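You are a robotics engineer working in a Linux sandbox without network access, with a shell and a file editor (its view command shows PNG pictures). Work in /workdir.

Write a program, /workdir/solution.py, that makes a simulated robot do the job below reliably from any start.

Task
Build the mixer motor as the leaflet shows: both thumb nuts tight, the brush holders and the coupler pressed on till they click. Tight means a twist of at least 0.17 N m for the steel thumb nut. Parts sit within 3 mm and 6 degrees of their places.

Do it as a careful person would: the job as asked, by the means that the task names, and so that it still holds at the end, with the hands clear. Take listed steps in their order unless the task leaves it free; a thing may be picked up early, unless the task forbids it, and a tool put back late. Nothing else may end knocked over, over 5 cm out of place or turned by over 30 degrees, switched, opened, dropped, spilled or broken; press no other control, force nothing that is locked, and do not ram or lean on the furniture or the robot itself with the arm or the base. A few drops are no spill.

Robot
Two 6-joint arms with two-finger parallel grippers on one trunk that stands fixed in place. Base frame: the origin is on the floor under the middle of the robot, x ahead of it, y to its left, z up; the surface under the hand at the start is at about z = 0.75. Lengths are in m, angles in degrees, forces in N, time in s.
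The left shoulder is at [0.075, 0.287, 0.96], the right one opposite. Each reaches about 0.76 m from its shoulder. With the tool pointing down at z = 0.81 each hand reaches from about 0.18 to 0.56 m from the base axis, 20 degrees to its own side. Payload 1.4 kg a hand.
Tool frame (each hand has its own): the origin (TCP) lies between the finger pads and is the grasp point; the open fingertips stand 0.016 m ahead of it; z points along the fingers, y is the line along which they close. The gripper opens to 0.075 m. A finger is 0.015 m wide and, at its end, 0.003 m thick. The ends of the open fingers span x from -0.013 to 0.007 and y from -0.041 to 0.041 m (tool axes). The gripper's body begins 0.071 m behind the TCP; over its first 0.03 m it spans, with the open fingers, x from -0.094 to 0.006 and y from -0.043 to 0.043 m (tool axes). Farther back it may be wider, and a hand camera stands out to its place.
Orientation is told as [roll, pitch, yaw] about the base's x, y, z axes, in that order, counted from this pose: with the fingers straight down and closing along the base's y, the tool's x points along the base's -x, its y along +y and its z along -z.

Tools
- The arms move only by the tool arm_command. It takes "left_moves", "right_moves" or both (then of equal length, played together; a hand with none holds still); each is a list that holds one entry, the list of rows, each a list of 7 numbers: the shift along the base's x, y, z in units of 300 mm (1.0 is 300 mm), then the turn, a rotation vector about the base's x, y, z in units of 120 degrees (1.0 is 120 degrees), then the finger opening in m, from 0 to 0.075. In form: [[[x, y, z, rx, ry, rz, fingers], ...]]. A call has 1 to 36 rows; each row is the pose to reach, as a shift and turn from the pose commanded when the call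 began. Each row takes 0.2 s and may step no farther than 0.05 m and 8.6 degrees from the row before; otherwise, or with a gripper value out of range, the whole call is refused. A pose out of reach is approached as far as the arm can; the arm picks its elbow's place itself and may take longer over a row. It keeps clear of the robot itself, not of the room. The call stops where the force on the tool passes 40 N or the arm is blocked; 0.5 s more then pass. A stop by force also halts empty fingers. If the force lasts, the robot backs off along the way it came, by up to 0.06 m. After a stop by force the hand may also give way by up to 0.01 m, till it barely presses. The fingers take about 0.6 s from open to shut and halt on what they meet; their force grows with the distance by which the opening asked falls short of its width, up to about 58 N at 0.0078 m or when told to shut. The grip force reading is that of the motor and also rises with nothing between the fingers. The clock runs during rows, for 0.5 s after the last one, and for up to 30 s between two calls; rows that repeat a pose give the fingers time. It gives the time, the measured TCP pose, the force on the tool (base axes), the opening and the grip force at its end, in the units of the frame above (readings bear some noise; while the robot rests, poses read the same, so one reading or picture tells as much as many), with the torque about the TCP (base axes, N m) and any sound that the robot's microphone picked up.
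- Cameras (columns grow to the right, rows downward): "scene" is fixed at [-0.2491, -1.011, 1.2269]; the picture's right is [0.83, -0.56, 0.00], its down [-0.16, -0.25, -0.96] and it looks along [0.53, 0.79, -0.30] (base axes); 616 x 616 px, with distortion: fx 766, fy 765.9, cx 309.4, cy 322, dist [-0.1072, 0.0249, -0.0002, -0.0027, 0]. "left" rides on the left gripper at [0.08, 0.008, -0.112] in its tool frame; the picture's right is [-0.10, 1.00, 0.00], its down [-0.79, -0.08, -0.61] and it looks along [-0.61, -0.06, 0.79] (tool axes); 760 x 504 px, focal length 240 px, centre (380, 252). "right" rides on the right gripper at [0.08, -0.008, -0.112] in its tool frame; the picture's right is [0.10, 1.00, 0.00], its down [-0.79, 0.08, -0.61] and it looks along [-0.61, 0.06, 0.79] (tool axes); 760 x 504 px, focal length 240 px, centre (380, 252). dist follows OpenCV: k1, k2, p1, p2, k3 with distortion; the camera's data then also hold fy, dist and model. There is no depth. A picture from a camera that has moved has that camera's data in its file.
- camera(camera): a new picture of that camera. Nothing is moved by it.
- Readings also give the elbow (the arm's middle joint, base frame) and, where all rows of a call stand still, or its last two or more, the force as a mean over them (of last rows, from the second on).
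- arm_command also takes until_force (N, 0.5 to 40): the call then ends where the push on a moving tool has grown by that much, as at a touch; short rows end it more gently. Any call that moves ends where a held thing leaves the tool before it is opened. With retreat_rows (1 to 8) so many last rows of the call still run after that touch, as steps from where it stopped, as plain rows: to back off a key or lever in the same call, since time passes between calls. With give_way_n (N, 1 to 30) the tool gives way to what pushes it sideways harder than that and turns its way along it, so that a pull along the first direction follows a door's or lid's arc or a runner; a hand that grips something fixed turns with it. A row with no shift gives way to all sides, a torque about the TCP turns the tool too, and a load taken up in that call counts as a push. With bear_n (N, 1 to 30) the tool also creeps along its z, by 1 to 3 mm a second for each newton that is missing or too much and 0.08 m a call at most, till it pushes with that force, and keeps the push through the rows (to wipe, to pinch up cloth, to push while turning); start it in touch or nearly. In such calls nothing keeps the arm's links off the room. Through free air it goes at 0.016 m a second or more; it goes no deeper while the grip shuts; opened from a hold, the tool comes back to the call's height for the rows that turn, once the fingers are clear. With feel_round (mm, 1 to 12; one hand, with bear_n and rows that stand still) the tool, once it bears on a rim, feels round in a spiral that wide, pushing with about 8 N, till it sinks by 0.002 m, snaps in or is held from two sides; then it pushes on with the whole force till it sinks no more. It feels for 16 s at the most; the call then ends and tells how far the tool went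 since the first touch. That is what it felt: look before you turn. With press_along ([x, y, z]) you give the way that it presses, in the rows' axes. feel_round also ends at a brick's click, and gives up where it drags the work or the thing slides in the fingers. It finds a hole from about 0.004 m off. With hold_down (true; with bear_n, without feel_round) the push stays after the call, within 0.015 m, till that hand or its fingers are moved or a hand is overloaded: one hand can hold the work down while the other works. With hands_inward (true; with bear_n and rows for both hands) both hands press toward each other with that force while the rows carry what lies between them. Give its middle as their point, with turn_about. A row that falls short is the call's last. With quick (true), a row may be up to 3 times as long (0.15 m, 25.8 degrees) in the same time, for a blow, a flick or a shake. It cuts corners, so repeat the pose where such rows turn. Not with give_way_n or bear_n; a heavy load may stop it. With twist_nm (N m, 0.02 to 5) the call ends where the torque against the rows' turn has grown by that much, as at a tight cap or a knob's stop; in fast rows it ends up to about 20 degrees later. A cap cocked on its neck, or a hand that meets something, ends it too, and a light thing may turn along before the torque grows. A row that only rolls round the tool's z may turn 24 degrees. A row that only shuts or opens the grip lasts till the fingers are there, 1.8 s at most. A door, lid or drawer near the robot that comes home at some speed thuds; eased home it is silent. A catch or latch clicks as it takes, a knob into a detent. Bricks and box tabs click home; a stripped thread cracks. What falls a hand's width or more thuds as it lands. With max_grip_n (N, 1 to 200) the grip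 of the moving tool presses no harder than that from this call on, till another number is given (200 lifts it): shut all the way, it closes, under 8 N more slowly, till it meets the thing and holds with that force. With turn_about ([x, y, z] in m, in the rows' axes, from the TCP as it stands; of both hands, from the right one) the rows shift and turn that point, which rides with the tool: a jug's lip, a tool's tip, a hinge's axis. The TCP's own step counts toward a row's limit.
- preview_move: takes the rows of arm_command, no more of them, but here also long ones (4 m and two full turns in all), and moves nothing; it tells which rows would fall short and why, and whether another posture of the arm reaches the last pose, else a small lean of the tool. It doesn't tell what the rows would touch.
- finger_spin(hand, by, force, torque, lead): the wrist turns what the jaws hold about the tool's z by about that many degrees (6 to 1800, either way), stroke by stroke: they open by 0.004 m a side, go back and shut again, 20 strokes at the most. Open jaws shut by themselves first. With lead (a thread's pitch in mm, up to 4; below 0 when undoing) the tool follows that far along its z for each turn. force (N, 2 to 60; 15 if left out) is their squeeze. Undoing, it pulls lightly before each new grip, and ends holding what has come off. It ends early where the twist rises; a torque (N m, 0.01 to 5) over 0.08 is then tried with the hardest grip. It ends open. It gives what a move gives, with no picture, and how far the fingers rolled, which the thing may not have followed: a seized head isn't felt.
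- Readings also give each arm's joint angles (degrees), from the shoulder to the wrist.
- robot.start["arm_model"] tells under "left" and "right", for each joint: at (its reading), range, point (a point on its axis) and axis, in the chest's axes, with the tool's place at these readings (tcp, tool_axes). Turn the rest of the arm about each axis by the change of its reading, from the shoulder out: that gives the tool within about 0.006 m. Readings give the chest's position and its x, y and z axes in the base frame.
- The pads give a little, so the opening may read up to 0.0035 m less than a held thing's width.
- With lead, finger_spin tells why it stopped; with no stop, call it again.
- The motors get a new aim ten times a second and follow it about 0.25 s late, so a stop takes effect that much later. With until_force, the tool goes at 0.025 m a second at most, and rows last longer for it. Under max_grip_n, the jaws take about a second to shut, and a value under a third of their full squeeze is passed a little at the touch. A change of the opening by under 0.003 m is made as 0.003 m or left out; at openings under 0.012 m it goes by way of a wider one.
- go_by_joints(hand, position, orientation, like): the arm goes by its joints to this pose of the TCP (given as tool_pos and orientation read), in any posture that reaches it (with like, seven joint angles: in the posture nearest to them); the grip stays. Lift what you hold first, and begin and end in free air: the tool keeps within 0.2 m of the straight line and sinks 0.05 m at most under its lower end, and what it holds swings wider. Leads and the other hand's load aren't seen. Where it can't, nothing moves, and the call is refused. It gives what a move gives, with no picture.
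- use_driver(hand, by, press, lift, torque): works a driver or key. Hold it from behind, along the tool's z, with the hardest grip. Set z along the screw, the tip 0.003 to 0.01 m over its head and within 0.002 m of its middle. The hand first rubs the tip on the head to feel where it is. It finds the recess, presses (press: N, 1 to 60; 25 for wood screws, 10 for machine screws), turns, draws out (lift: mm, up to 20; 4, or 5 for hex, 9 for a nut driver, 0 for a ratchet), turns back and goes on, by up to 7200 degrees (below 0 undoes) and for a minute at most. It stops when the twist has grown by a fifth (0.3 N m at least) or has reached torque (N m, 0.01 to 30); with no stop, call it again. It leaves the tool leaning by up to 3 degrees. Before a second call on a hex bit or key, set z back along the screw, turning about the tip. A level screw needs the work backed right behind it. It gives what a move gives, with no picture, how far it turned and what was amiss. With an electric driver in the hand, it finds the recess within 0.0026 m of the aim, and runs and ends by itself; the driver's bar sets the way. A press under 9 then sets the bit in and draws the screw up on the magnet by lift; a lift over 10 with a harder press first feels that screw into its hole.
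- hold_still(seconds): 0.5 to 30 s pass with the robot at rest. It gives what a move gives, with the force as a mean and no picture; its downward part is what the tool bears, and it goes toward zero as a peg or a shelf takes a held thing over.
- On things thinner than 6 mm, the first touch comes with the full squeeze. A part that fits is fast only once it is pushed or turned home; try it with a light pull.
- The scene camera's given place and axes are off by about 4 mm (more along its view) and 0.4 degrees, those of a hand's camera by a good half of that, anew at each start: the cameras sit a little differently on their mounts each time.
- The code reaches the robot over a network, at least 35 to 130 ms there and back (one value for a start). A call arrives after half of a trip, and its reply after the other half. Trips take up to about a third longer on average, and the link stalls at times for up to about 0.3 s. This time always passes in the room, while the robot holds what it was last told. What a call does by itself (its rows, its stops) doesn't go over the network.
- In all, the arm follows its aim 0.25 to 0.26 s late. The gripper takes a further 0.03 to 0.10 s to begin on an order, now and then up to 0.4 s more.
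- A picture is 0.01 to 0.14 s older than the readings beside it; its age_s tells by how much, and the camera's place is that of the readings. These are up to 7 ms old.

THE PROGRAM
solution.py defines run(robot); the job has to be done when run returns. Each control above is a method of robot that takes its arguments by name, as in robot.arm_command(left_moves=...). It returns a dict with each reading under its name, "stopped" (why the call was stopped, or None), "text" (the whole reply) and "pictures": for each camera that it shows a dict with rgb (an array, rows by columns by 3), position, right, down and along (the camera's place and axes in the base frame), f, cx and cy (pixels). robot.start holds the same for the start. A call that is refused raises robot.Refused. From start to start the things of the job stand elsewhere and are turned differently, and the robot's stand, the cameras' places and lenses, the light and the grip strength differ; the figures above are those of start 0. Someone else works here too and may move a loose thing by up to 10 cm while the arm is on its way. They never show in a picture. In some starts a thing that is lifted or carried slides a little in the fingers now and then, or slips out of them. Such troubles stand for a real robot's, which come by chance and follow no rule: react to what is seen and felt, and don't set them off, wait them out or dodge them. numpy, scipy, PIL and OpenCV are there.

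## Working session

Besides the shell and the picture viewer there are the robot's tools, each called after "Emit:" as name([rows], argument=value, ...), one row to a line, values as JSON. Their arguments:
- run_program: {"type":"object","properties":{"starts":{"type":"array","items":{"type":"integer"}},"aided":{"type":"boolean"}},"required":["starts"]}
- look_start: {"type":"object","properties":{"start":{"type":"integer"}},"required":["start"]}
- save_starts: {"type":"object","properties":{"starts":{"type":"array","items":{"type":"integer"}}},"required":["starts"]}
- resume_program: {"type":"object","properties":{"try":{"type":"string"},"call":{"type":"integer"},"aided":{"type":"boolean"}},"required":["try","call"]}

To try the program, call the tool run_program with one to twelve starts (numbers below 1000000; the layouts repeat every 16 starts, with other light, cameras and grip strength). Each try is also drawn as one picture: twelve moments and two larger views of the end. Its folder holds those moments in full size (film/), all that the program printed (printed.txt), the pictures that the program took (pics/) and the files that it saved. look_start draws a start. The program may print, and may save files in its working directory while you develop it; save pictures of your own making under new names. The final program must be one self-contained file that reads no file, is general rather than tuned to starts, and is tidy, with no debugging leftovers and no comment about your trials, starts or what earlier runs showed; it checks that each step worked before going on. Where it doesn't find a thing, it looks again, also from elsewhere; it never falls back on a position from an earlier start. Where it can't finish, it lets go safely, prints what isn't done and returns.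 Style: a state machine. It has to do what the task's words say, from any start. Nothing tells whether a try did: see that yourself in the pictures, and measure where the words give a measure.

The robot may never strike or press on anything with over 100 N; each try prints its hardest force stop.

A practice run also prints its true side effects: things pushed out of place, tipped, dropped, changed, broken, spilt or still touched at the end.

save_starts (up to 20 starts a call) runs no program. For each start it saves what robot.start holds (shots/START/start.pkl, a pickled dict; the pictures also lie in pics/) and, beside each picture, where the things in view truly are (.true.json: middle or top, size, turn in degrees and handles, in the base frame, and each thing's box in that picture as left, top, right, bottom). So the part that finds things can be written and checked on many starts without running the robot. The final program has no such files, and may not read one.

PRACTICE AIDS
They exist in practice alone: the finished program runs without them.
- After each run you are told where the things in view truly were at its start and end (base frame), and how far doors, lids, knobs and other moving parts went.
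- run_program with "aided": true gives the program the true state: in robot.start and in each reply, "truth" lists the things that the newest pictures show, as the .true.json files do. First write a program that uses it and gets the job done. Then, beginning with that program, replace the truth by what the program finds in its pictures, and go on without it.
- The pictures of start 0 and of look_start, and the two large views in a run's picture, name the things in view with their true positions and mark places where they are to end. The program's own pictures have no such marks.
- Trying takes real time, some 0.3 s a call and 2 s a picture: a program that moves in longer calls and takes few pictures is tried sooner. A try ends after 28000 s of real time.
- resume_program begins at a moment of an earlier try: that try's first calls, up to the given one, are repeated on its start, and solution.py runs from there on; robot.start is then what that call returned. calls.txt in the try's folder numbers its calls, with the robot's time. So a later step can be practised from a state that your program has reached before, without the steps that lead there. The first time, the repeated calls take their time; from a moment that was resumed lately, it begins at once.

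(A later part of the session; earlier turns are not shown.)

```bash
cd /workdir; cat src/e_*.py src/f_*.py src/g_*.py
```

```text
# ---------------------------------------------------------------- pictures

TONE_SCALE = 8000.0
TONES = (np.log(np.arange(256) + 30.0) * TONE_SCALE).astype(np.uint16)
VIEW_SLACK = np.array([0.4, 0.45, 0.3, 0.06, 0.06, 0.12])       # mm and degrees that a calibration leaves open


class View:
    """A picture of a hand camera, with the place that it was taken from."""

    def __init__(self, picture, calibration, joints, opening):
        self.rgb = np.ascontiguousarray(picture["rgb"], np.uint8)
        self.focal, self.centre = picture["f"], np.array([picture["cx"], picture["cy"]]) - 0.5
        self.hand, self.joints, self.opening = calibration.hand, joints, opening
        self.mount = calibration.mount
        self.camera = calibration.tool_at(joints) @ self.mount

    @property
    def eye(self):
        return self.camera[:3, 3]

    @property
    def tool(self):
        return self.camera @ inverse(self.mount)

    def local(self, points):
        return (points - self.eye) @ self.camera[:3, :3]

    def project(self, points):
        local = self.local(points)
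        return self.focal * local[..., :2] / np.maximum(local[..., 2:], 0.005) + self.centre

    def slopes(self, points):
        """How the pixels of points move when these are shifted: [point, pixel axis, base axis]."""
        local = self.local(points)
        depth = np.maximum(local[:, 2], 0.005)[:, None, None]
        axes = self.camera[:3, :3].T
        return self.focal * (axes[:2] - local[:, :2, None] / depth * axes[2]) / depth

    def rays(self, pixels):
        return np.c_[(pixels - self.centre) / self.focal, np.ones(len(pixels))] @ self.camera[:3, :3].T

    def covers(self, points):
        pixels = self.project(points)
        size = np.array(self.rgb.shape[1::-1])
        return (self.local(points)[..., 2] > 0.02) & (pixels > 3).all(-1) & (pixels < size - 4).all(-1)

    def sees(self, points):
        """In the picture and beside the gripper."""
        seen = self.covers(points)
        pixels = self.project(points[seen]).astype(int)
        seen[seen] = self.open_field[pixels[:, 1], pixels[:, 0]] > 0
        return seen

    def behind(self, points, things):
        """Which points the gripper or one of the things hides."""
        to_tool = inverse(self.tool)
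        out = hidden(self.mount[:3, 3], carry(to_tool, points), gripper_solids(round(self.opening / MM)), -1.0 * MM)
        for thing in things:
            to_thing = inverse(thing.pose)
            out |= hidden(carry(to_thing, self.eye), carry(to_thing, points), thing.kind.shape.solids, -0.3 * MM)
        return out

    @cached_property
    def open_field(self):
        mask = np.full(self.rgb.shape[:2], 255, np.uint8)
        for piece in gripper_pieces(self.opening):
            corners = self.project(carry(self.tool, np.maximum(piece, [-1, -1, -0.15])))
            cv2.fillConvexPoly(mask, cv2.convexHull(corners.round().astype(np.int32)), 0)
        return cv2.erode(mask, np.ones((15, 15), np.uint8))

    @cached_property
    def tones(self):
        return cv2.GaussianBlur(TONES[self.rgb], (0, 0), 0.6)

    @cached_property
    def edgels(self):
        """Pixel, normal (as an angle) and weight of every point on an edge."""
        gx, gy = (cv2.Scharr(self.tones, cv2.CV_32F, *d, scale=1 / 16 / TONE_SCALE) for d in ((1, 0), (0, 1)))
        total = np.ones((1, 3), np.float32) / 3
        xx, yy, xy = (cv2.transform(term, total) for term in (gx * gx, gy * gy, gx * gy))
        strength = np.sqrt(np.hypot(xx - yy, 2 * xy))
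        floor = max(0.03, 3 * np.median(strength[::5, ::5]))
        rows, columns = np.nonzero(strength[1:-1, 1:-1] > floor)
        at = rows + 1, columns + 1
        normal = 0.5 * np.arctan2(2 * xy[at], xx[at] - yy[at])
        pixels, across = np.c_[at[1], at[0]].astype(np.float32), np.c_[np.cos(normal), np.sin(normal)]
        before, here, after = sample(strength, pixels - across), strength[at], sample(strength, pixels + across)
        ridge = (here > before) & (here >= after)
        pixels += across * (0.5 * (before - after) / np.minimum(before + after - 2 * here, -1e-6))[:, None]
        weight = here ** 2 / (here ** 2 + (2 * floor) ** 2)
        return pixels[ridge], normal[ridge], weight[ridge]

    @cached_property
    def edge_field(self):
        """Per pixel, the edges near it as a vector at twice their normal's angle."""
        return gather(*self.edgels, self.rgb.shape[:2], 1.0)

    def colours(self, points):
        return sample(self.rgb, self.project(points)).astype(float)


def sample(image, pixels):
    flat = pixels.reshape(-1, 2).astype(np.float32)
    padded = np.zeros((-(-(len(flat) + 1) // 256) * 256, 2), np.float32)
    padded[:len(flat)] = flat
    values = cv2.remap(image, padded.reshape(-1, 256, 2), None, cv2.INTER_LINEAR, borderMode=cv2.BORDER_REPLICATE)
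    return values.reshape((-1,) + image.shape[2:])[:len(flat)].reshape(pixels.shape[:-1] + image.shape[2:])


def gather(spots, normal, weight, size, blur):
    """Edge points as a field of doubled-angle vectors; a clear line gives length 1."""
    corner = np.floor(spots).astype(int)
    keep = (corner >= 0).all(1) & (corner < np.array(size[::-1]) - 1).all(1)
    corner, share, normal, weight = corner[keep], (spots - corner)[keep], normal[keep], weight[keep]
    index = (corner[:, 1] * size[1] + corner[:, 0])[:, None] + [0, 1, size[1], size[1] + 1]
    shares = (np.c_[1 - share[:, 1], share[:, 1]][:, :, None] * np.c_[1 - share[:, 0], share[:, 0]][:, None]).reshape(-1, 4)
    field = np.dstack([np.bincount(index.ravel(), (shares * (weight * wave(2 * normal))[:, None]).ravel(),
                                   size[0] * size[1]).reshape(size) for wave in (np.cos, np.sin)])
    return cv2.GaussianBlur(field.astype(np.float32), (0, 0), blur) * float(np.sqrt(2 * np.pi * (blur ** 2 + 1 / 6)))


# ---------------------------------------------------------------- calibration from the survey's pictures

def find_tracks(views):
    """Spots seen in several views: view index, spot index and pixel of each sighting."""
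    sift = cv2.SIFT_create(1100, contrastThreshold=0.012, enable_precise_upscale=True)
    pixels, looks = [], []
    for view in views:
        keys, look = sift.detectAndCompute(cv2.cvtColor(view.rgb, cv2.COLOR_RGB2GRAY), view.open_field)
        pixels.append(np.array([key.pt for key in keys]).reshape(-1, 2))
        looks.append(np.sqrt(look / look.sum(1, keepdims=True)) if keys else np.zeros((0, 128), np.float32))
    first = np.cumsum([0] + [len(p) for p in pixels])
    rays = [unit(view.rays(p)) for view, p in zip(views, pixels)]
    links = [np.zeros((0, 2), int)]
    for i, j in zip(*np.triu_indices(len(views), 1)):
        if length(views[i].eye - views[j].eye) > 0.45 or min(len(pixels[i]), len(pixels[j])) < 12:
            continue
        likeness = looks[i] @ looks[j].T
        a, b = np.arange(len(likeness)), likeness.argmax(1)
        mutual, best = likeness.argmax(0)[b] == a, likeness[a, b]
        likeness[a, b] = 0
        meet = np.abs(np.cross(rays[i], rays[j][b]) @ unit(views[j].eye - views[i].eye)) < 0.13
        keep = mutual & meet & (1 - best < 0.6 * (1 - likeness.max(1)))
        if keep.sum() >= 12:
            a, b = a[keep], b[keep]
            flat = [(pixels[k][m] - views[k].centre) / views[k].focal for k, m in ((i, a), (j, b))]
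            fits = cv2.findEssentialMat(*flat, np.eye(3), cv2.RANSAC, 0.99, 0.8 / views[i].focal, 200)[1]
            if fits is not None and fits.sum() >= 10:
                links.append(np.c_[a + first[i], b + first[j]][fits.ravel() > 0])
    links = np.vstack(links)
    spot = connected_components(sparse.coo_matrix((np.ones(len(links)), links.T), (first[-1],) * 2), False)[1]
    seen_in = np.repeat(np.arange(len(views)), np.diff(first))
    view_count = np.bincount(np.unique(np.c_[spot, seen_in], axis=0)[:, 0])
    keep = ((view_count >= 2) & (view_count >= 0.85 * np.bincount(spot)))[spot]
    return seen_in[keep], np.unique(spot[keep], return_inverse=True)[1], np.vstack(pixels)[keep]


def summed(index, values, count):
    return (sparse.csr_matrix((np.ones(len(index)), (index, np.arange(len(index)))), (count, len(index)))
            @ values.reshape(len(index), -1)).reshape((count,) + values.shape[1:])


def adjust_cameras(views, calibrations, information, pull):
    """One Gauss-Newton step on the views' places and the arms' calibrations, given what the pictures ask
    of the places (in mm and degrees). Returns the places' steps."""
    count, size = 6 * len(views), len(Calibration.SPREAD)
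    H, g = np.zeros((count + 2 * size,) * 2), np.zeros(count + 2 * size)
    H[:count, :count], g[:count] = information, pull
    columns = {hand: count + k * size + np.arange(size) for k, hand in enumerate(SIDES)}
    for hand, own in columns.items():
        values = calibrations[hand].values
        H[own, own] += Calibration.SPREAD ** -2
        g[own] += (Calibration.USUAL - values) / Calibration.SPREAD ** 2
        taken = [i for i, view in enumerate(views) if view.hand == hand]
        if not taken:
            continue
        joints = np.array([views[i].joints for i in taken])
        trials = [Calibration(hand, values + step) for step in np.vstack([np.zeros(size), 1e-3 * np.eye(size)])]
        expected, *varied = (trial.tool_at(joints) @ trial.mount for trial in trials)
        slopes = np.stack([gap(expected, other) / STEP * 1e3 for other in varied], -1)
        misses = gap(expected, np.array([views[i].camera for i in taken])) / STEP
        for i, slope, miss in zip(taken, slopes, misses):
            J, used = np.c_[-np.eye(6), slope] / VIEW_SLACK[:, None], np.r_[6 * i + np.arange(6), own]
            H[np.ix_(used, used)] += J.T @ J
            g[used] += J.T @ (miss / VIEW_SLACK)
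    step = np.linalg.solve(H, g)
    for hand, own in columns.items():
        calibrations[hand] = Calibration(hand, calibrations[hand].values + step[own])
    steps = step[:count].reshape(-1, 6)
    for view, own in zip(views, steps):
        view.camera, view.mount = nudged(view.camera, own * STEP), calibrations[view.hand].mount
    return steps


def calibrate_by_spots(views, calibrations):
    """Bundle adjustment on textured spots. Returns the well-known spots, and what they tell of the views' places."""
    seen_in, spot, pixels = find_tracks(views)
    count, groups = spot.max() + 1, [seen_in == i for i in range(len(views))]
    block_rows = 6 * seen_in[:, None, None] + np.arange(6)[:, None] + np.zeros(3, int)
    block_columns = 3 * spot[:, None, None] + np.arange(3) + np.zeros((6, 1), int)

    def blocks(values):
        return sparse.csr_matrix((values.ravel(), (block_rows.ravel(), block_columns.ravel())),
                                 (6 * len(views), 3 * count))

    def each(function, values):
        return np.concatenate([function(view, values[group]) for view, group in zip(views, groups)])

    for tolerance in (12, 5, 2, 1, 0.7, 0.7):
        eyes, rays = np.array([view.eye for view in views])[seen_in], unit(each(View.rays, pixels))
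        across = np.eye(3) - rays[:, :, None] * rays[:, None] + 1e-6 * np.eye(3)
        places = np.linalg.solve(summed(spot, across, count), summed(spot, across @ (eyes + rays)[..., None], count))[..., 0]
        for _ in range(3):
            points = places[spot]
            miss = pixels - each(View.project, points)
            weight = (each(View.local, points)[:, 2] > 0.05) / (1 + (length(miss) / tolerance) ** 2) / tolerance ** 2
            to_point = each(View.slopes, points) * MM
            arms = (points - np.array([view.eye for view in views])[seen_in]) / MM
            to_view = -np.dstack([to_point, np.cross(arms[:, None], to_point) * np.radians(1)])
            point_T, view_T = (np.swapaxes(J, 1, 2) * weight[:, None, None] for J in (to_point, to_view))
            V = summed(spot, point_T @ to_point, count) + 1e-5 * np.eye(3)
            point_pull = summed(spot, point_T @ miss[..., None], count)[..., 0]
            V, link = np.linalg.inv(V), view_T @ to_point
            W, Y = blocks(link), blocks(link @ V[spot])
            information = (sparse.block_diag(summed(seen_in, view_T @ to_view, len(views))) - Y @ W.T).toarray()
            pull = summed(seen_in, view_T @ miss[..., None], len(views)).ravel() - Y @ point_pull.ravel()
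            steps = adjust_cameras(views, calibrations, information, pull)
            places += (V @ (point_pull - (W.T @ steps.ravel()).reshape(-1, 3))[..., None])[..., 0] * MM
    agree = np.bincount(spot, length(miss) < 1.0)
    sure = (agree >= np.maximum(2, 0.7 * np.bincount(spot))) & (np.trace(V, axis1=1, axis2=2) < 5 ** 2)
    return places[sure], (information, pull - information @ steps.ravel())


# ---------------------------------------------------------------- fitting models to pictures

ON_BENCH = np.array([20, 20, 0.3, 0.1, 0.1, 20.0])      # how far a pose may be off, in mm and degrees


class Sighting:
    """The edges of one thing that should show in one view."""

    def __init__(self, view, thing, others=()):
        self.view, shape = view, thing.kind.shape
        points, tangents = shape.outline(carry(inverse(thing.pose), view.eye))
        placed = carry(thing.pose, points)
        keep = view.covers(placed)
        if keep.any():
            keep[keep] = ~view.behind(placed[keep], in_line(view.eye, thing, others))
        self.share = keep.mean()
        self.points, self.tangents = points[keep], tangents[keep]
        run = (view.slopes(placed[keep]) @ (self.tangents @ thing.pose[:3, :3].T)[..., None])[..., 0]
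        self.weights = np.minimum(length(run) * shape.spacing * MM / 2.5, 1)
        self.along = unit(run)
        self.across = self.along[:, ::-1] * [1, -1]
        self.size = self.weights.sum()

    def scores(self, poses):
        """For each pose, how much of the outline lies on edges of the right direction."""
        pick = slice(None, None, len(self.points) // 120 + 1)
        field = sample(self.view.edge_field, self.view.project(carry(poses, self.points[pick])))
        x, y = self.across[pick].T
        return (field * np.c_[x * x - y * y, 2 * x * y]).sum(-1) @ self.weights[pick] * pick.step

    def misses(self, T, reach):
        """Pixels from each model point to the edge that fits it best, and how clear that edge is."""
        steps = np.arange(-reach - 1, reach + 1.01, 0.5)
        line = self.view.project(carry(T, self.points))[:, None] + steps[:, None] * self.across[:, None]
        tones = sum(sample(self.view.tones, line + k * self.along[:, None]) / 3 / TONE_SCALE for k in (-0.8, 0, 0.8))
        slope = length(tones[:, 2:] - tones[:, :-2])
        before, here, after = slope[:, :-2], slope[:, 1:-1], slope[:, 2:]
        miss = steps[2:-2] + 0.25 * (before - after) / np.minimum(before + after - 2 * here, -1e-9)
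        clear = ((here > before) & (here >= after)) * here ** 2 / (here ** 2 + 0.07 ** 2)
        best = np.arange(len(miss)), (clear * here ** 0.3 * np.exp(-0.5 * (miss / (0.6 * reach)) ** 2)).argmax(1)
        return np.clip(miss[best], -reach, reach), clear[best]

    def terms(self, T, reach):
        """Normal equations for a step (mm, degrees) of T."""
        miss, clear = self.misses(T, reach)
        placed = carry(T, self.points)
        J = (self.across[:, None] @ self.view.slopes(placed))[:, 0]
        J = np.c_[J, np.cross(placed - T[:3, 3], J)] * STEP
        weighted = J.T * (self.weights * clear / (1 + (miss / (0.3 * reach)) ** 2))
        return weighted @ J, weighted @ miss

    def match(self, T):
        """The weight of the model points that lie on an edge, beyond those that would by chance."""
        miss, clear = self.misses(T, 2.5)
        close = max(0.6, 0.4 * MM * self.view.focal / self.view.local(T[:3, 3])[2])
        return self.weights @ (clear * (1.4 * np.exp(-0.5 * (miss / close) ** 2) - 0.4))


def in_line(eye, thing, others):
    """Those of the others that may stand between eye and thing."""
    sight, found = thing.middle - eye, []
    for other in others:
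        to_other = other.middle - eye
        along = np.clip(to_other @ sight / (sight @ sight), 0, 1)
        if other is not thing and length(to_other - along * sight) < other.kind.extent + thing.kind.extent:
            found.append(other)
    return found


def sightings(thing, views, others=(), most=6):
    """The views that show most of the thing."""
    near = [view for view in views if view.local(thing.middle)[2] > 0.03 and length(view.eye - thing.middle) < 0.6]
    found = [Sighting(view, thing, others) for view in near if view.covers(thing.skin[::5]).any()]
    return sorted((s for s in found if s.size > (4 if s.share > 0.25 else 50)), key=lambda s: -s.size)[:most]


def refine(thing, seen, spread, reaches=(3, 2.5, 2, 1.5, 1.5), expected=None, axes=np.eye(3)):
    """Moves the thing onto the edges seen. spread, in the given axes, tells how far it may be from expected."""
    if not seen:
        return 0.0
    expected = thing.pose if expected is None else expected
    frame = np.kron(np.eye(2), axes)
    prior, slack = frame @ np.diag(spread ** -2.0) @ frame.T, np.diag(VIEW_SLACK[:3] ** -2)
    shifts = np.zeros((len(seen), 3))
    for reach in reaches:
        H, g, own = prior.copy(), prior @ (gap(thing.pose, expected) / STEP), []
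        for sighting, shift in zip(seen, shifts):
            Hv, gv = sighting.terms(shifted(thing.pose, shift * MM), reach)
            K = np.linalg.solve(Hv[:3, :3] + slack, np.c_[Hv[:3], gv[:3] - slack @ shift]) * (len(seen) > 1)
            H, g = H + Hv - Hv[:, :3] @ K[:, :6], g + gv - Hv[:, :3] @ K[:, 6]
            own.append(K)
        step = np.linalg.solve(H, g)
        thing.pose = nudged(thing.pose, step * STEP)
        shifts += [K[:, 6] - K[:, :6] @ step for K in own]
    matches = [s.match(shifted(thing.pose, shift * MM)) for s, shift in zip(seen, shifts)]
    return sum(matches) / sum(s.size for s in seen)


def steps_grid(*axes):
    """All pose steps that combine the given values (mm and degrees)."""
    return np.stack(np.meshgrid(*axes, indexing="ij"), -1).reshape(-1, 6) * STEP


def either_way(limit, step):
    return step * np.arange(-round(limit / step), round(limit / step) + 1)


def best_of(poses, seen):
    return poses[np.argmax(sum(sighting.scores(poses) for sighting in seen))]


def relocate(thing, views, others=(), reach=6.0):
    """Finds a thing on the bench near where it is thought to be. Returns how well it matches (0 to 1)."""
    seen = sightings(thing, views, others)
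    if not seen:
        return 0.0
    fine = np.degrees(1.5 * MM / thing.kind.radius)
    turns = either_way(min(3 * fine, 20), fine) if thing.turns else [0]
    shifts = either_way(reach, 1.0 if reach < 8 else 1.5)
    thing.pose = best_of(nudged(thing.settled, steps_grid(shifts, shifts, [0], [0], [0], turns)), seen[:3])
    return refine(thing, sightings(thing, [s.view for s in seen], others) or seen, ON_BENCH)


def calibrate_by_things(views, calibrations, things, earlier):
    """Bundle adjustment on the things' edges, on top of the earlier equations: it ties the views to the bench."""
    seen = [sightings(thing, views, things, 8) for thing in things]
    moved = np.zeros(6 * len(views))
    for reach in (2.5, 2, 1.5, 1.5):
        information, pull, solutions = earlier[0].copy(), earlier[1] - earlier[0] @ moved, []
        for thing, own in zip(things, seen):
            H, link = np.diag(ON_BENCH ** -2.0), np.zeros((len(moved), 6))
            g = H @ (gap(thing.pose, thing.settled) / STEP)
            for sighting in own:
                Hv, gv = sighting.terms(thing.pose, reach)
                lever, at = -np.eye(6), 6 * views.index(sighting.view) + np.arange(6)
                lever[:3, 3:] = np.cross(np.eye(3), thing.pose[:3, 3] - sighting.view.eye) * np.radians(1) / MM
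                information[np.ix_(at, at)] += lever.T @ Hv @ lever
                pull[at] += lever.T @ gv
                H, g, link[at] = H + Hv, g + gv, lever.T @ Hv
            solutions.append(np.linalg.solve(H, np.c_[link.T, g]))
            information, pull = information - link @ solutions[-1][:, :-1], pull - link @ solutions[-1][:, -1]
        steps = adjust_cameras(views, calibrations, information, pull).ravel()
        moved += steps
        for thing, solution in zip(things, solutions):
            thing.pose = nudged(thing.pose, (solution[:, -1] - solution[:, :-1] @ steps) * STEP)
```

```bash
cd /workdir; cat src/h_*.py src/i_*.py src/j_*.py
```

```text
# ---------------------------------------------------------------- finding things on the bench

WORK_AREA = np.array([[0.15, -0.58], [0.74, 0.58]])
FOUND = 0.22        # a thing counts as seen from this rating on


class Relief:
    """The edges of several views, laid onto level planes over an area of the bench."""

    CELL = 2 * MM
    RIM = 56        # cells added all round, so that a thing may reach beyond the area

    def __init__(self, views, area):
        self.corner = area[0] - self.RIM * self.CELL
        self.inner = np.ceil((area[1] - area[0]) / self.CELL).astype(int)
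        self.size = self.inner + 2 * self.RIM
        cells = np.stack(np.meshgrid(*map(np.arange, self.size)), -1)[::4, ::4]
        ground = np.dstack([self.corner + cells * self.CELL, np.full(cells.shape[:2], BENCH + 0.012)])
        cover = sum(view.sees(ground) * self.trust(view, ground) for view in views) + 0.15
        self.cover = cv2.resize(cv2.blur(cover, (3, 3)).astype(np.float32), tuple(self.size))[..., None]
        self.edges, self.levels = [np.concatenate(part) for part in zip(*map(self.edges_of, views))], {}

    @staticmethod
    def trust(view, points):
        """Rises to 1 with the number of pixels on a square millimetre."""
        depth = np.maximum(view.local(points)[..., 2], 0.02)
        return np.minimum((view.focal * 1.2 * MM) ** 2 * (view.eye[2] - BENCH) / depth ** 3, 1)

    def edges_of(self, view):
        """Each edge point's place on the bench, its shift for a metre of height, its normal and its weight."""
        pixels, normal, weight = view.edgels
        rays, beside = view.rays(pixels), view.rays(pixels + np.c_[-np.sin(normal), np.cos(normal)])
        keep = (rays[:, 2] < -0.25) & (view.open_field[pixels[:, 1].astype(int), pixels[:, 0].astype(int)] > 0)
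        slant, next_slant = (r[keep, :2] / r[keep, 2:] for r in (rays, beside))
        height = view.eye[2] - BENCH
        spots, run = view.eye[:2] - slant * height, (next_slant - slant) * height
        weight = weight[keep] * length(run) / self.CELL * self.trust(view, np.c_[spots, np.full(len(spots), BENCH)])
        near = (spots > self.corner).all(1) & (spots < self.corner + self.size * self.CELL).all(1)
        keep = near & (length(spots - view.eye[:2]) < 0.45)
        return spots[keep], slant[keep], np.arctan2(run[keep, 1], run[keep, 0]), weight[keep]

    def level(self, k):
        if k not in self.levels:
            spots, slant, direction, weight = self.edges
            cells = (spots + slant * k * self.CELL - self.corner) / self.CELL
            field = gather(cells, direction, weight, tuple(self.size[::-1]), 0.55) / self.cover
            self.levels[k] = cv2.split(field)
        return self.levels[k]

    def sweep(self, kind, T):
        """For each cell, how well the level edges of a thing lying like T over that cell fit."""
        points, tangents = kind.shape.outline(carry(inverse(T), [0.002, 0.001, BENCH + 2]))
        points, tangents = carry(T, points) - BENCH * UP, tangents @ T[:3, :3].T
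        flat = np.flatnonzero((np.abs(tangents[:, 2]) < 0.5) & (points[:, 2] > 2 * MM))
        flat = flat[np.linspace(0, len(flat) - 1, min(len(flat), 56)).astype(int)]
        total = np.zeros(self.inner[::-1], np.float32)
        for (i, j, k), (x, y) in zip(np.round(points[flat] / self.CELL).astype(int), unit(tangents[flat, :2])):
            for field, share in zip(self.level(k), (x * x - y * y, 2 * x * y)):
                cv2.scaleAdd(field[self.RIM + j:, self.RIM + i:][:self.inner[1], :self.inner[0]], share, total, total)
        return total / len(flat)

    def candidates(self, kind, rest, count):
        """Things of the kind, resting so, where they fit best."""
        period = kind.period if rest[0] != 90 else 180 if kind.reversible else 360
        yaws = spaced(0, period, min(np.degrees(3 * MM / kind.extent), 15))[:-1] if period else [0]
        best, best_yaw = np.full(self.inner[::-1], -1, np.float32), np.zeros(self.inner[::-1], np.float32)
        for yaw in yaws:
            total = self.sweep(kind, kind.resting(rest, yaw, (0, 0)))
            best_yaw[total > best] = yaw
            np.maximum(best, total, out=best)
        rows, columns = np.nonzero((best >= cv2.dilate(best, np.ones((9, 9), np.uint8))) & (best > 0.04))
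        order = np.argsort(-best[rows, columns])[:count]
        spots = self.corner + (np.c_[columns, rows][order] + self.RIM) * self.CELL
        return [Thing(kind, kind.resting(rest, yaw, spot), rest) for yaw, spot in zip(best_yaw[rows, columns][order], spots)]


def colour_fit(thing, views, others=()):
    """How like the thing's own colour its marked places look (0 to 1)."""
    shape, fits = thing.kind.shape, []
    if shape.marks is None:
        return 1.0
    marks = carry(thing.pose, shape.marks)
    for view in views:
        shown = (view.covers(marks) & ~hidden(carry(inverse(thing.pose), view.eye), shape.marks, shape.solids, MM)
                 & ~view.behind(marks, in_line(view.eye, thing, others)))
        if shown.any():
            red, green, blue = np.log((np.median(view.colours(marks[shown]), 0) + 5) / (shape.colour + 5))
            fits.append(np.exp(-0.5 * ((green / 0.6) ** 2 + ((red - green) / 0.22) ** 2 + ((green - blue) / 0.27) ** 2)))
    return np.mean(fits) if fits else 0.5


def rate(thing, views, others=(), reach=3.0):
    """Settles the thing where it fits best nearby and rates it by edges and colour."""
    match = relocate(thing, views, others, reach)
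    if match < FOUND:
        return match / 2
    return match * (0.4 + 0.6 * colour_fit(thing, [s.view for s in sightings(thing, views, others)], others))


def overlap(a, b):
    """Whether one of two things reaches well into the other."""
    if b.kind is BOARD and a.rest not in a.kind.rests:
        return False
    if length(a.middle - b.middle) > a.kind.extent + b.kind.extent:
        return False
    return any(depth_in(carry(inverse(p.pose), np.vstack([q.skin, q.middle])), p.kind.shape.solids).max() > 2 * MM
               for p, q in ((a, b), (b, a)))


def depth_in(points, solids):
    """How deep each point lies in the solids; outside them, about minus its distance."""
    return np.max([-(points @ planes[:, :3].T + planes[:, 3]).max(-1) for planes in solids], 0)


def search(wanted, views, known, area=WORK_AREA, any_rest=False):
    """Looks for things of the wanted kinds beside the known ones, the large ones first."""
    relief, found = Relief(views, area), []
    for group in (KINDS[:2], KINDS[2:6], KINDS[6:]):
        rated, taken = [], known + found
        planks = [(board, Relief(views, bounds(board.skin))) for board in taken if board.kind is BOARD]
        for kind in (kind for kind in group if kind in wanted):
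            for tip, lift in kind.rests if any_rest else kind.rests[:1]:
                things = relief.candidates(kind, (tip, lift), 3 * kind.count + 2 * len(wanted) // 3)
                things += [thing for board, plank in planks for thing in plank.candidates(kind, (tip, lift + PLANK), 2)
                           if within(thing.middle, area) and stands_over(thing, board)]
                rated += [(rate(thing, views, taken), thing) for thing in things if not crowded(thing, taken)]
        for rating, thing in sorted(rated, key=lambda pair: -pair[0]):
            room = sum(other.kind is thing.kind for other in found) < wanted.count(thing.kind)
            if rating > FOUND and room and not crowded(thing, known + found):
                found.append(thing)
    return found


def crowded(thing, others):
    return any(overlap(thing, other) for other in others)


def stands_over(thing, board):
    return depth_in(carry(inverse(board.pose), np.append(thing.middle[:2], BENCH + 4 * MM)), board.kind.shape.solids) > -MM


def bounds(points, margin=0.0):
    return np.array([points[:, :2].min(0) - margin, points[:, :2].max(0) + margin])


def within(points, area):
    return (points[..., :2] >= area[0]).all(-1) & (points[..., :2] <= area[1]).all(-1)


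# ---------------------------------------------------------------- moving a hand

ROW_UNITS = np.r_[np.full(3, 0.3), np.full(3, np.radians(120))]
ROW_TURN = np.radians(7)
MAX_ROWS = 36


class Setback(Exception):
    """Something did not go as meant; the job goes on from a fresh look."""


def rows_needed(step, pace):
    return np.maximum(length(step[..., :3]) / pace, length(step[..., 3:]) / ROW_TURN)


def straight(start, end, pace):
    """Poses, one a row, on the straight line to end."""
    step = gap(start, end)
    count = int(rows_needed(step, pace) * 0.999) + 1
    return nudged(start, step * np.arange(1, count + 1)[:, None] / count)


def swing(hand, start, end, pace):
    """Joint angles, one set a row, on the way between two postures; the ends are eased."""
    way = np.linspace(start, end, 41)
    tools = chain(hand, way)[0]
    effort = np.r_[0, np.cumsum(rows_needed(gap(tools[:-1], tools[1:]), pace) + 1e-6)]
    marks = np.linspace(0, effort[-1], int(effort[-1] + 0.5) + 2)[1:]
    marks = np.insert(marks, -1, marks[-1] - marks[0] / 4)
    return start + np.interp(marks, effort, np.linspace(0, 1, 41))[:, None] * (end - start)


class Hand:
    """One arm: what it reads, what it was told, and what it holds."""

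    def __init__(self, robot, name, calibrations):
        self.robot, self.name, self.calibrations = robot, name, calibrations
        self.clicks = 0
        self.note(robot.start)
        self.command, self.opening = self.read, min(self.width, WIDEST)
        self.lag = np.zeros(6)      # the command leads the reading by this step
        self.load = None            # the held thing, with its pose in the tool's axes

    def note(self, reply):
        turned = Rotation.from_euler("xyz", reply[f"{self.name}_orientation"], degrees=True)
        self.read = pose(turned.as_matrix() @ DOWN, reply[f"{self.name}_tool_pos"])
        self.joints = joints_for(self.name, self.read)
        self.width, self.force = reply[f"{self.name}_width"], np.array(reply[f"{self.name}_wrist_force"])
        self.twist = reply[f"{self.name}_torque"][2]
        self.stopped, self.text = reply.get("stopped"), reply.get("text", "")
        self.clicks += any(line.startswith("heard") and ("snap" in line or "click" in line) for line in self.text.splitlines())

    @property
    def calibration(self):
        return self.calibrations[self.name]

    @property
    def tool(self):
        """Where the tool truly is."""
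        return self.calibration.tool_at(self.joints)

    @property
    def held(self):
        return Thing(self.load.kind, self.tool @ self.load.pose)

    def as_read(self, T):
        return chain(self.name, self.calibration.joints_for(T))[0]

    def look(self):
        picture = self.robot.camera(camera=self.name)["pictures"][self.name]
        return View(picture, self.calibration, self.joints, float(np.clip(self.width, 0, WIDEST)))

    def send(self, commands, **options):
        """Plays commanded poses, one a row. Tells whether they all ran."""
        commands = np.vstack([straight(a, b, 0.049) for a, b in zip([self.command, *commands], commands)])
        while len(commands):
            steps = gap(self.command, commands[:MAX_ROWS])
            count = max(1, np.cumprod(length(steps[:, 3:]) < np.radians(120)).sum())
            rows = np.c_[steps[:count] / ROW_UNITS, np.full(count, self.opening)]
            self.note(self.robot.arm_command(**{f"{self.name}_moves": [rows.tolist()]}, **options))
            if self.stopped:
                self.forget_command()
                return False
            self.command, commands = commands[count - 1], commands[count:]
        return True

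    def forget_command(self):
        """After a stop the robot takes the place it has reached as its command."""
        self.command, self.lag = self.read, np.zeros(6)

    def move_freely(self, commands):
        if not self.send(commands):
            raise Setback(f"the {self.name} hand was stopped: {self.stopped}")
        lead = gap(self.read, self.command)
        if length(lead[:3]) > 0.03:
            self.forget_command()
            raise Setback(f"the {self.name} hand fell short")
        self.lag = self.lag + 0.4 * (lead - self.lag)

    def follow(self, postures, pace=0.04):
        """Goes through free air by way of these joint angles."""
        legs = zip([joints_for(self.name, self.command)] + postures, postures)
        self.move_freely(chain(self.name, np.vstack([swing(self.name, a, b, pace) for a, b in legs]))[0])

    def aim(self, T):
        """The command that should bring the tool to T."""
        return nudged(self.as_read(T), self.lag)

    def glide(self, T, pace=0.015):
        self.move_freely(straight(self.command, self.aim(T), pace))

    def arrive(self, T, tolerance=MM, tries=4):
        """Glides to T until friction leaves the tool close enough."""
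        for _ in range(tries):
            self.glide(T)
            if np.abs(gap(self.tool, T)[:3]).max() < tolerance:
                break

    def work_to(self, T, radius=0.0, pace=MM, linger=0):
        """Goes slowly toward T against whatever it meets, circling on the way to find a hole."""
        end = self.aim(T)
        way = np.array(list(straight(self.command, end, pace)) + [end] * linger)
        rows = np.arange(len(way))
        phase, size = 1.4 * rows, radius * np.minimum(1, rows[::-1] / 4)
        self.send(shifted(way, size[:, None] * np.c_[np.cos(phase), np.sin(phase), 0 * phase]))

    def set_fingers(self, opening, rows=1, **options):
        self.opening = float(np.clip(opening, 0, WIDEST))
        self.send(np.array([self.command] * rows), **options)


# ---------------------------------------------------------------- the room as the robot knows it

FAR = 0.03      # clearances are measured up to this
WRIST = box_corners(-84, -4, 40, -280, -200)


def robot_cloud():
    """Points on the robot's own shelf, arm bases and mast."""
    shelf = [(x, y, 0.85) for x in spaced(0.08, 0.164, 0.02) for y in spaced(-0.437, 0.437, 0.012)]
    front = [(0.164, y, z) for z in (0.797, 0.815, 0.833) for y in spaced(-0.437, 0.437, 0.012)]
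    posts = [(*spot, z) for at in ((0.06, 0.3), (0.06, -0.3), (0, 0))
             for spot in ring(0.05, 10, at) for z in spaced(0.86, 1.1, 0.025)]
    return np.array(shelf + front + posts)


def leaning_plane(spots):
    """x = a + b * y + c * height of the leaflet's face, and the spots on it."""
    terms = np.c_[np.ones(len(spots)), spots[:, 1], spots[:, 2] - BENCH]
    samples = np.random.default_rng(0).integers(len(spots), size=(300, 3))
    planes = (np.linalg.pinv(terms[samples]) @ spots[samples, :1])[..., 0]
    on_plane = np.abs(planes @ terms.T - spots[:, 0]) < 4 * MM
    on_plane = on_plane[np.argmax(on_plane.sum(1) * (np.abs(planes[:, 1]) < 0.6) * (np.abs(planes[:, 2]) < 1))]
    return np.linalg.lstsq(terms[on_plane], spots[on_plane, 0], rcond=None)[0], on_plane


def clutter_cloud(spots, things):
    """Points on whatever else stands on the bench: the leaflet, a guard line beside it, and other spots."""
    skins = np.vstack([thing.skin for thing in things])
    spots = spots[(spots[:, 2] > BENCH + 0.012) & (spots[:, 2] < BENCH + 0.4) & within(spots, np.array([[0.2, -0.8], [0.95, 0.8]]))]
    spots = spots[cKDTree(skins[:, :2]).query(spots[:, :2])[0] > 0.02]
    clouds = [robot_cloud()]
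    if len(spots) > 40:
        (a, b, c), on_plane = leaning_plane(spots)
        low, high = np.percentile(spots[on_plane, 1], [1, 99]) + [-0.04, 0.04]
        y, z = (grid.ravel() for grid in np.meshgrid(spaced(low, high, 0.012), spaced(0, 0.35, 0.012)))
        clouds.append(np.c_[a + b * y + c * z, y, BENCH + z])
        y, z = (grid.ravel() for grid in np.meshgrid(spaced(-0.6, 0.6, 0.015), spaced(0, 0.11, 0.015)))
        clouds.append(np.c_[a + b * y + 0.02, y, BENCH + z][(y > high) | (z < 0.03)])
        spots = spots[~on_plane & (spots[:, 0] < a + b * spots[:, 1] + 0.06)]
    backed = cKDTree(spots).query(spots, 3)[0][:, -1] < 0.03
    clouds += [spaced(spot * [1, 1, 0] + BENCH * UP, spot, 0.012) for spot in spots[backed]]
    return np.vstack(clouds)


class Bulk:
    """The gripper, with what it holds, as convex pieces in the tool's axes."""

    def __init__(self, opening, load=None):
        pieces = gripper_pieces(opening) + CAMERA + [WRIST] + ([load.skin] if load else [])
        solids = gripper_solids(round(opening / MM)) + [half_spaces(piece) for piece in pieces[len(BODY) + 4:]]
        self.planes = np.vstack(solids).astype(np.float32)
        self.firsts = np.cumsum([0] + [len(planes) for planes in solids[:-1]])
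        self.corners = np.vstack(pieces)
        self.box = self.corners.min(0) - FAR, self.corners.max(0) + FAR

    def clearance(self, tools, cloud):
        """For each tool pose, the distance to the nearest point of the cloud."""
        corners, result = carry(tools, self.corners), np.full(len(tools), FAR)
        cloud = cloud[((cloud > corners.min((0, 1)) - FAR) & (cloud < corners.max((0, 1)) + FAR)).all(1)]
        for i, T in enumerate(tools):
            local = (cloud - T[:3, 3]) @ T[:3, :3]
            local = local[((local > self.box[0]) & (local < self.box[1])).all(1)].astype(np.float32)
            if len(local):
                outside = np.maximum.reduceat(self.planes[:, :3] @ local.T + self.planes[:, 3:], self.firsts)
                result[i] = min(result[i], outside.min())
        return result

    def height(self, tools, behind=np.inf):
        """How far the lowest corner is above the bench; only those with the tool's z under behind count."""
        return (tools[..., 2, :3] @ self.corners[self.corners[:, 2] < behind].T).min(-1) + tools[..., 2, 3] - BENCH


class World:
    """The loose parts, the motor as far as it is built, and what else is in the way."""

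    def __init__(self, things, spots):
        self.things = [thing for thing in things if thing.kind is not FRAME]
        self.motor = next(thing for thing in things if thing.kind is FRAME)
        self.fitted = []        # things with their poses in the frame's axes
        self.clutter = clutter_cloud(spots, things)
        self.area = bounds(np.array([thing.middle for thing in things]))      # surely on the bench

    def everything(self, without=None):
        return [thing for thing in self.things + [self.motor] if thing is not without]

    def cloud(self, without=None):
        return np.vstack([thing.skin for thing in self.everything(without)] + [self.clutter])

    def rebuild(self):
        shape = Shape(2.5).join(FRAME.shape, np.eye(4))
        for part in self.fitted:
            shape.join(part.kind.shape, part.pose)
        self.motor.kind = Kind("motor", shape, STUD_TOP, period=180)

    def free_spots(self, thing, reserved=np.zeros((0, 2)), count=24):
        """Well-spread places on the bench with the most room for the thing and the fingers."""
        spots = np.stack(np.meshgrid(*(spaced(a, b, 0.012) for a, b in self.area.T)), -1).reshape(-1, 2)
        room = cKDTree(np.vstack([self.cloud(thing)[:, :2], reserved])).query(spots)[0] - thing.kind.radius
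        room = np.minimum(room, 0.05) - 0.01 * np.abs(spots[:, 1])
        chosen = []
        while len(chosen) < count and room.max() > 0.018:
            chosen.append(spots[np.argmax(room)])
            room[length(spots - chosen[-1]) < 0.05] = 0
        return chosen


def raised(hand, q, height):
    """A posture near q with the tool at least this high, drawn in as far as the reach demands."""
    T = chain(hand, q)[0]
    inward = -about("z", q[0])[:, 0] * np.arange(0, 0.3, 0.01)[:, None]
    position = T[:3, 3] + max(0, height - T[2, 3]) * UP + inward
    eased = tool_axes(q[0], np.clip(q[3], 5, 35), q[4] / 2) @ about("z", -q[5])
    postures = joints_for(hand, np.stack([pose(R, position) for R in (T[:3, :3], eased)], 1).reshape(-1, 4, 4))
    detour = np.add.outer(length(inward), [0, 0.04]).ravel()
    return postures[np.argmin(detour + (joint_room(hand, postures) < 3))]


def route(hand, start, end, cloud, bulk):
    """Tool poses by which the hand gets from start to end with room to spare, going no higher than it must."""
    ends = joints_for(hand, np.array([start, end]))
    heights = (0.83, 0.87, 0.91, 0.95, 1.0)
    plans = [[]] + [[raised(hand, q, z) for q in ends] for z in heights]
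    plans += [[raised(hand, ends[0], a), raised(hand, ends.mean(0), 1.02), raised(hand, ends[1], b)]
              for a in heights[::2] for b in heights[::2]]
    best = -np.inf, None
    for plan in plans:
        postures = [ends[0]] + plan + [ends[1]]
        tools = chain(hand, np.vstack([ends[:1]] + [swing(hand, a, b, 0.015) for a, b in zip(postures, postures[1:])]))[0]
        room = np.minimum(bulk.clearance(tools, cloud), bulk.height(tools))
        gone = np.r_[0, np.cumsum(length(np.diff(tools[:, :3, 3], axis=0)))]
        needed = np.minimum(0.024, np.minimum(room[0] + 0.15 * gone, room[-1] + 0.15 * (gone[-1] - gone)))
        best = max(best, ((room - needed).min(), postures[1:]), key=lambda pair: pair[0])
        if best[0] > -2 * MM:
            break
    if best[0] < -0.016:
        raise Setback(f"the {hand} hand has no free way")
    return chain(hand, np.array(best[1]))[0]
```

```bash
cd /workdir; cat src/k_*.py
```

```text
# ---------------------------------------------------------------- choosing grasps

@dataclass(frozen=True)
class Pinch:
    """A way to hold a part, in mm: the point on its axis that is gripped, and how far ahead of the TCP that lies."""
    height: float
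    depth: float
    width: float
    turn: float = 0         # 0: the fingers close along the part's y; 90: along its x
    steepest: float = 90    # degrees by which the tool may be pitched against the part's axis
    cost: float = 0


PINCHES = {
    BEARING: [Pinch(7.5, 13, 26), Pinch(6, 12.5, 26, cost=1.0)],
    HOLDER: [Pinch(17, 11, 15.6, turn=90, steepest=32), Pinch(16, 12, 30, cost=1.0)],
    BRASS: [Pinch(29, 8, 14), Pinch(21, 12, 14, cost=1.0)],
    STATOR: [Pinch(17, 4, 56, steepest=44)],
    ARMATURE: [Pinch(100, 0, 8), Pinch(85, 6, 8, cost=1.0)],
    BLUE: [Pinch(13, 9, 14), Pinch(11, 12, 14, cost=1.0)],
    BRIDGE: [Pinch(5, 13, 38, steepest=44), Pinch(6.5, 13, 38, steepest=44, cost=1.0)],
    NUT: [Pinch(9.5, 11, 25)],
    FAN: [Pinch(11, 10, 54, steepest=44)],
    COUPLER: [Pinch(10, 10, 30)],
}
PICK_GAP, RELEASE_GAP = 9 * MM, 5 * MM      # between an open finger and the part
REGRASP_COST = 4.0


@dataclass(eq=False)
class Grasp:
    pinch: Pinch
    pitch: float

    @property
    def width(self):
        return self.pinch.width * MM

    @property
    def tool(self):
        """The tool's pose in the part's axes."""
        R = tool_axes(self.pinch.turn, self.pitch)
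        return pose(R, (self.pinch.height * UP - R @ [0.5, 0, self.pinch.depth]) * MM)


@lru_cache(maxsize=None)
def grasps_of(kind):
    pitches = np.r_[either_way(56, 4), -90, -78, -66, 66, 78, 90]
    return [Grasp(pinch, pitch) for pinch in PINCHES[kind] for pitch in pitches if abs(pitch) <= pinch.steepest]


def symmetries(kind, T):
    """The turns that leave the part, lying as at T, as it is."""
    if kind.period:
        yaws = np.arange(0, 360, kind.period)
    elif abs(T[2, 2]) > 0.9:
        yaws = np.arange(0, 360, 15)
    else:
        yaws = angle(T[2, 1], T[2, 0]) + np.array([0, 180])
    turns = pose(about("z", yaws))
    flipped = pose(about("y", 180), 2 * kind.middle)
    return np.vstack([turns, turns @ flipped]) if kind.reversible and abs(T[2, 2]) < 0.9 else turns


def shortfall(value, least, ample):
    """A cost that is 0 from ample on, 2 at least, and endless under that."""
    return np.where(value < least, np.inf, 2 * np.clip((ample - value) / (ample - least), 0, 1) ** 2)


class Placement:
    """One pose of a part, and what each grasp of each hand costs there."""

    def __init__(self, thing, rise, gap, least_room, cloud):
        self.thing, self.rise, self.gap, self.least_room, self.cloud = thing, rise, gap, least_room, cloud
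        self.grasps = grasps_of(thing.kind)
        self.tools = thing.pose @ symmetries(thing.kind, thing.pose)[:, None] @ np.array([g.tool for g in self.grasps])
        tilt = np.degrees(np.arccos(np.clip(-self.tools[..., 2, 2], -1, 1)))
        bulk = bulk_at(40)
        cost = ((tilt / 28) ** 2 + [grasp.pinch.cost / 2 for grasp in self.grasps]
                + shortfall(bulk.height(self.tools), 0, 1.5 * MM) + shortfall(bulk.height(self.tools, 0), 3 * MM, 12 * MM))
        self.costs = np.array([cost + reach_cost(hand, self.tools, rise) for hand in SIDES])
        self.best = self.costs.min(1).ravel()       # for each hand and grasp
        self.checked = False

    def check(self):
        """Adds the cost of what is in the way."""
        for pinch in PINCHES[self.thing.kind]:
            open_ = np.isfinite(self.costs).any(0) & [grasp.pinch == pinch for grasp in self.grasps]
            if open_.any():
                room = np.minimum(*(bulk_at(round(pinch.width + 2 * gap / MM)).clearance(self.tools[open_], self.cloud)
                                    for gap in (0, self.gap)))
                self.costs[:, open_] += shortfall(room, self.least_room, self.least_room + 9 * MM)
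        self.best, self.checked = self.costs.min(1).ravel(), True
        return self

    def tool_for(self, choice, near=None):
        """The best tool pose for this hand and grasp; of much the same ones, that with the least turn from near."""
        hand, grasp = divmod(choice, len(self.grasps))
        tools, costs = self.tools[:, grasp], self.costs[hand, :, grasp]
        return tools[np.argmin(costs + (0 if near is None else 0.15 * length(gap(near, tools)[:, 3:])))]


@lru_cache(maxsize=None)
def bulk_at(opening_mm):
    return Bulk(min(opening_mm * MM, WIDEST))


def reach_cost(hand, tools, rise):
    low, high = (joints_for(hand, shifted(tools, lift * UP)) for lift in (0, rise))
    room = np.minimum(joint_room(hand, low), joint_room(hand, high) + 1.5)
    return shortfall(room, 5, 16) + 0.1 * (low[..., 5] / 90) ** 2


@dataclass
class Move:
    """One carry: from where the thing is to a stop on the bench or to its seat."""
    hand: str
    grasp: Grasp
    source: Placement
    target: Placement
    choice: int
    cost: float


def plan_move(source, goals, stops):
    """The first carry of the cheapest way to one of the goals, by way of two stops at the most."""
    stops = lru_cache(stops)
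    source.check()
    while True:
        direct = (source.best + np.array([goal.best for goal in goals])).min(1)
        chains = [[goals[np.argmin(direct)]]]
        if direct.min() > REGRASP_COST + 1 and stops():
            chains += stop_chains(source, goals, stops())
        cost, best = min(((chain_cost([source] + way), way) for way in chains), key=lambda pair: pair[0])
        if not np.isfinite(cost):
            return None
        unchecked = [placement for placement in best if not placement.checked]
        if not unchecked:
            choice = int(np.argmin(source.best + best[0].best))
            hand, grasp = divmod(choice, len(source.grasps))
            return Move(list(SIDES)[hand], source.grasps[grasp], source, best[0], choice, cost)
        for placement in unchecked:
            placement.check()


def chain_cost(placements):
    return sum((a.best + b.best).min() + REGRASP_COST for a, b in zip(placements, placements[1:])) - REGRASP_COST


def stop_chains(source, goals, stops):
    """The cheapest way by one stop, and the cheapest by two."""
    at_stop = np.array([stop.best for stop in stops])
    to_stop = (source.best + at_stop).min(1)
    onward = np.array([(goal.best + at_stop).min(1) for goal in goals])
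    from_stop, goal = onward.min(0), onward.argmin(0)
    only = np.argmin(to_stop + from_stop)
    arrive, leave = to_stop[:, None] + at_stop, from_stop[:, None] + at_stop
    between = np.argmin(arrive.min(0) + leave.min(0))
    first, second = np.argmin(arrive[:, between]), np.argmin(leave[:, between])
    return [[stops[only], goals[goal[only]]], [stops[first], stops[second], goals[goal[second]]]]
```

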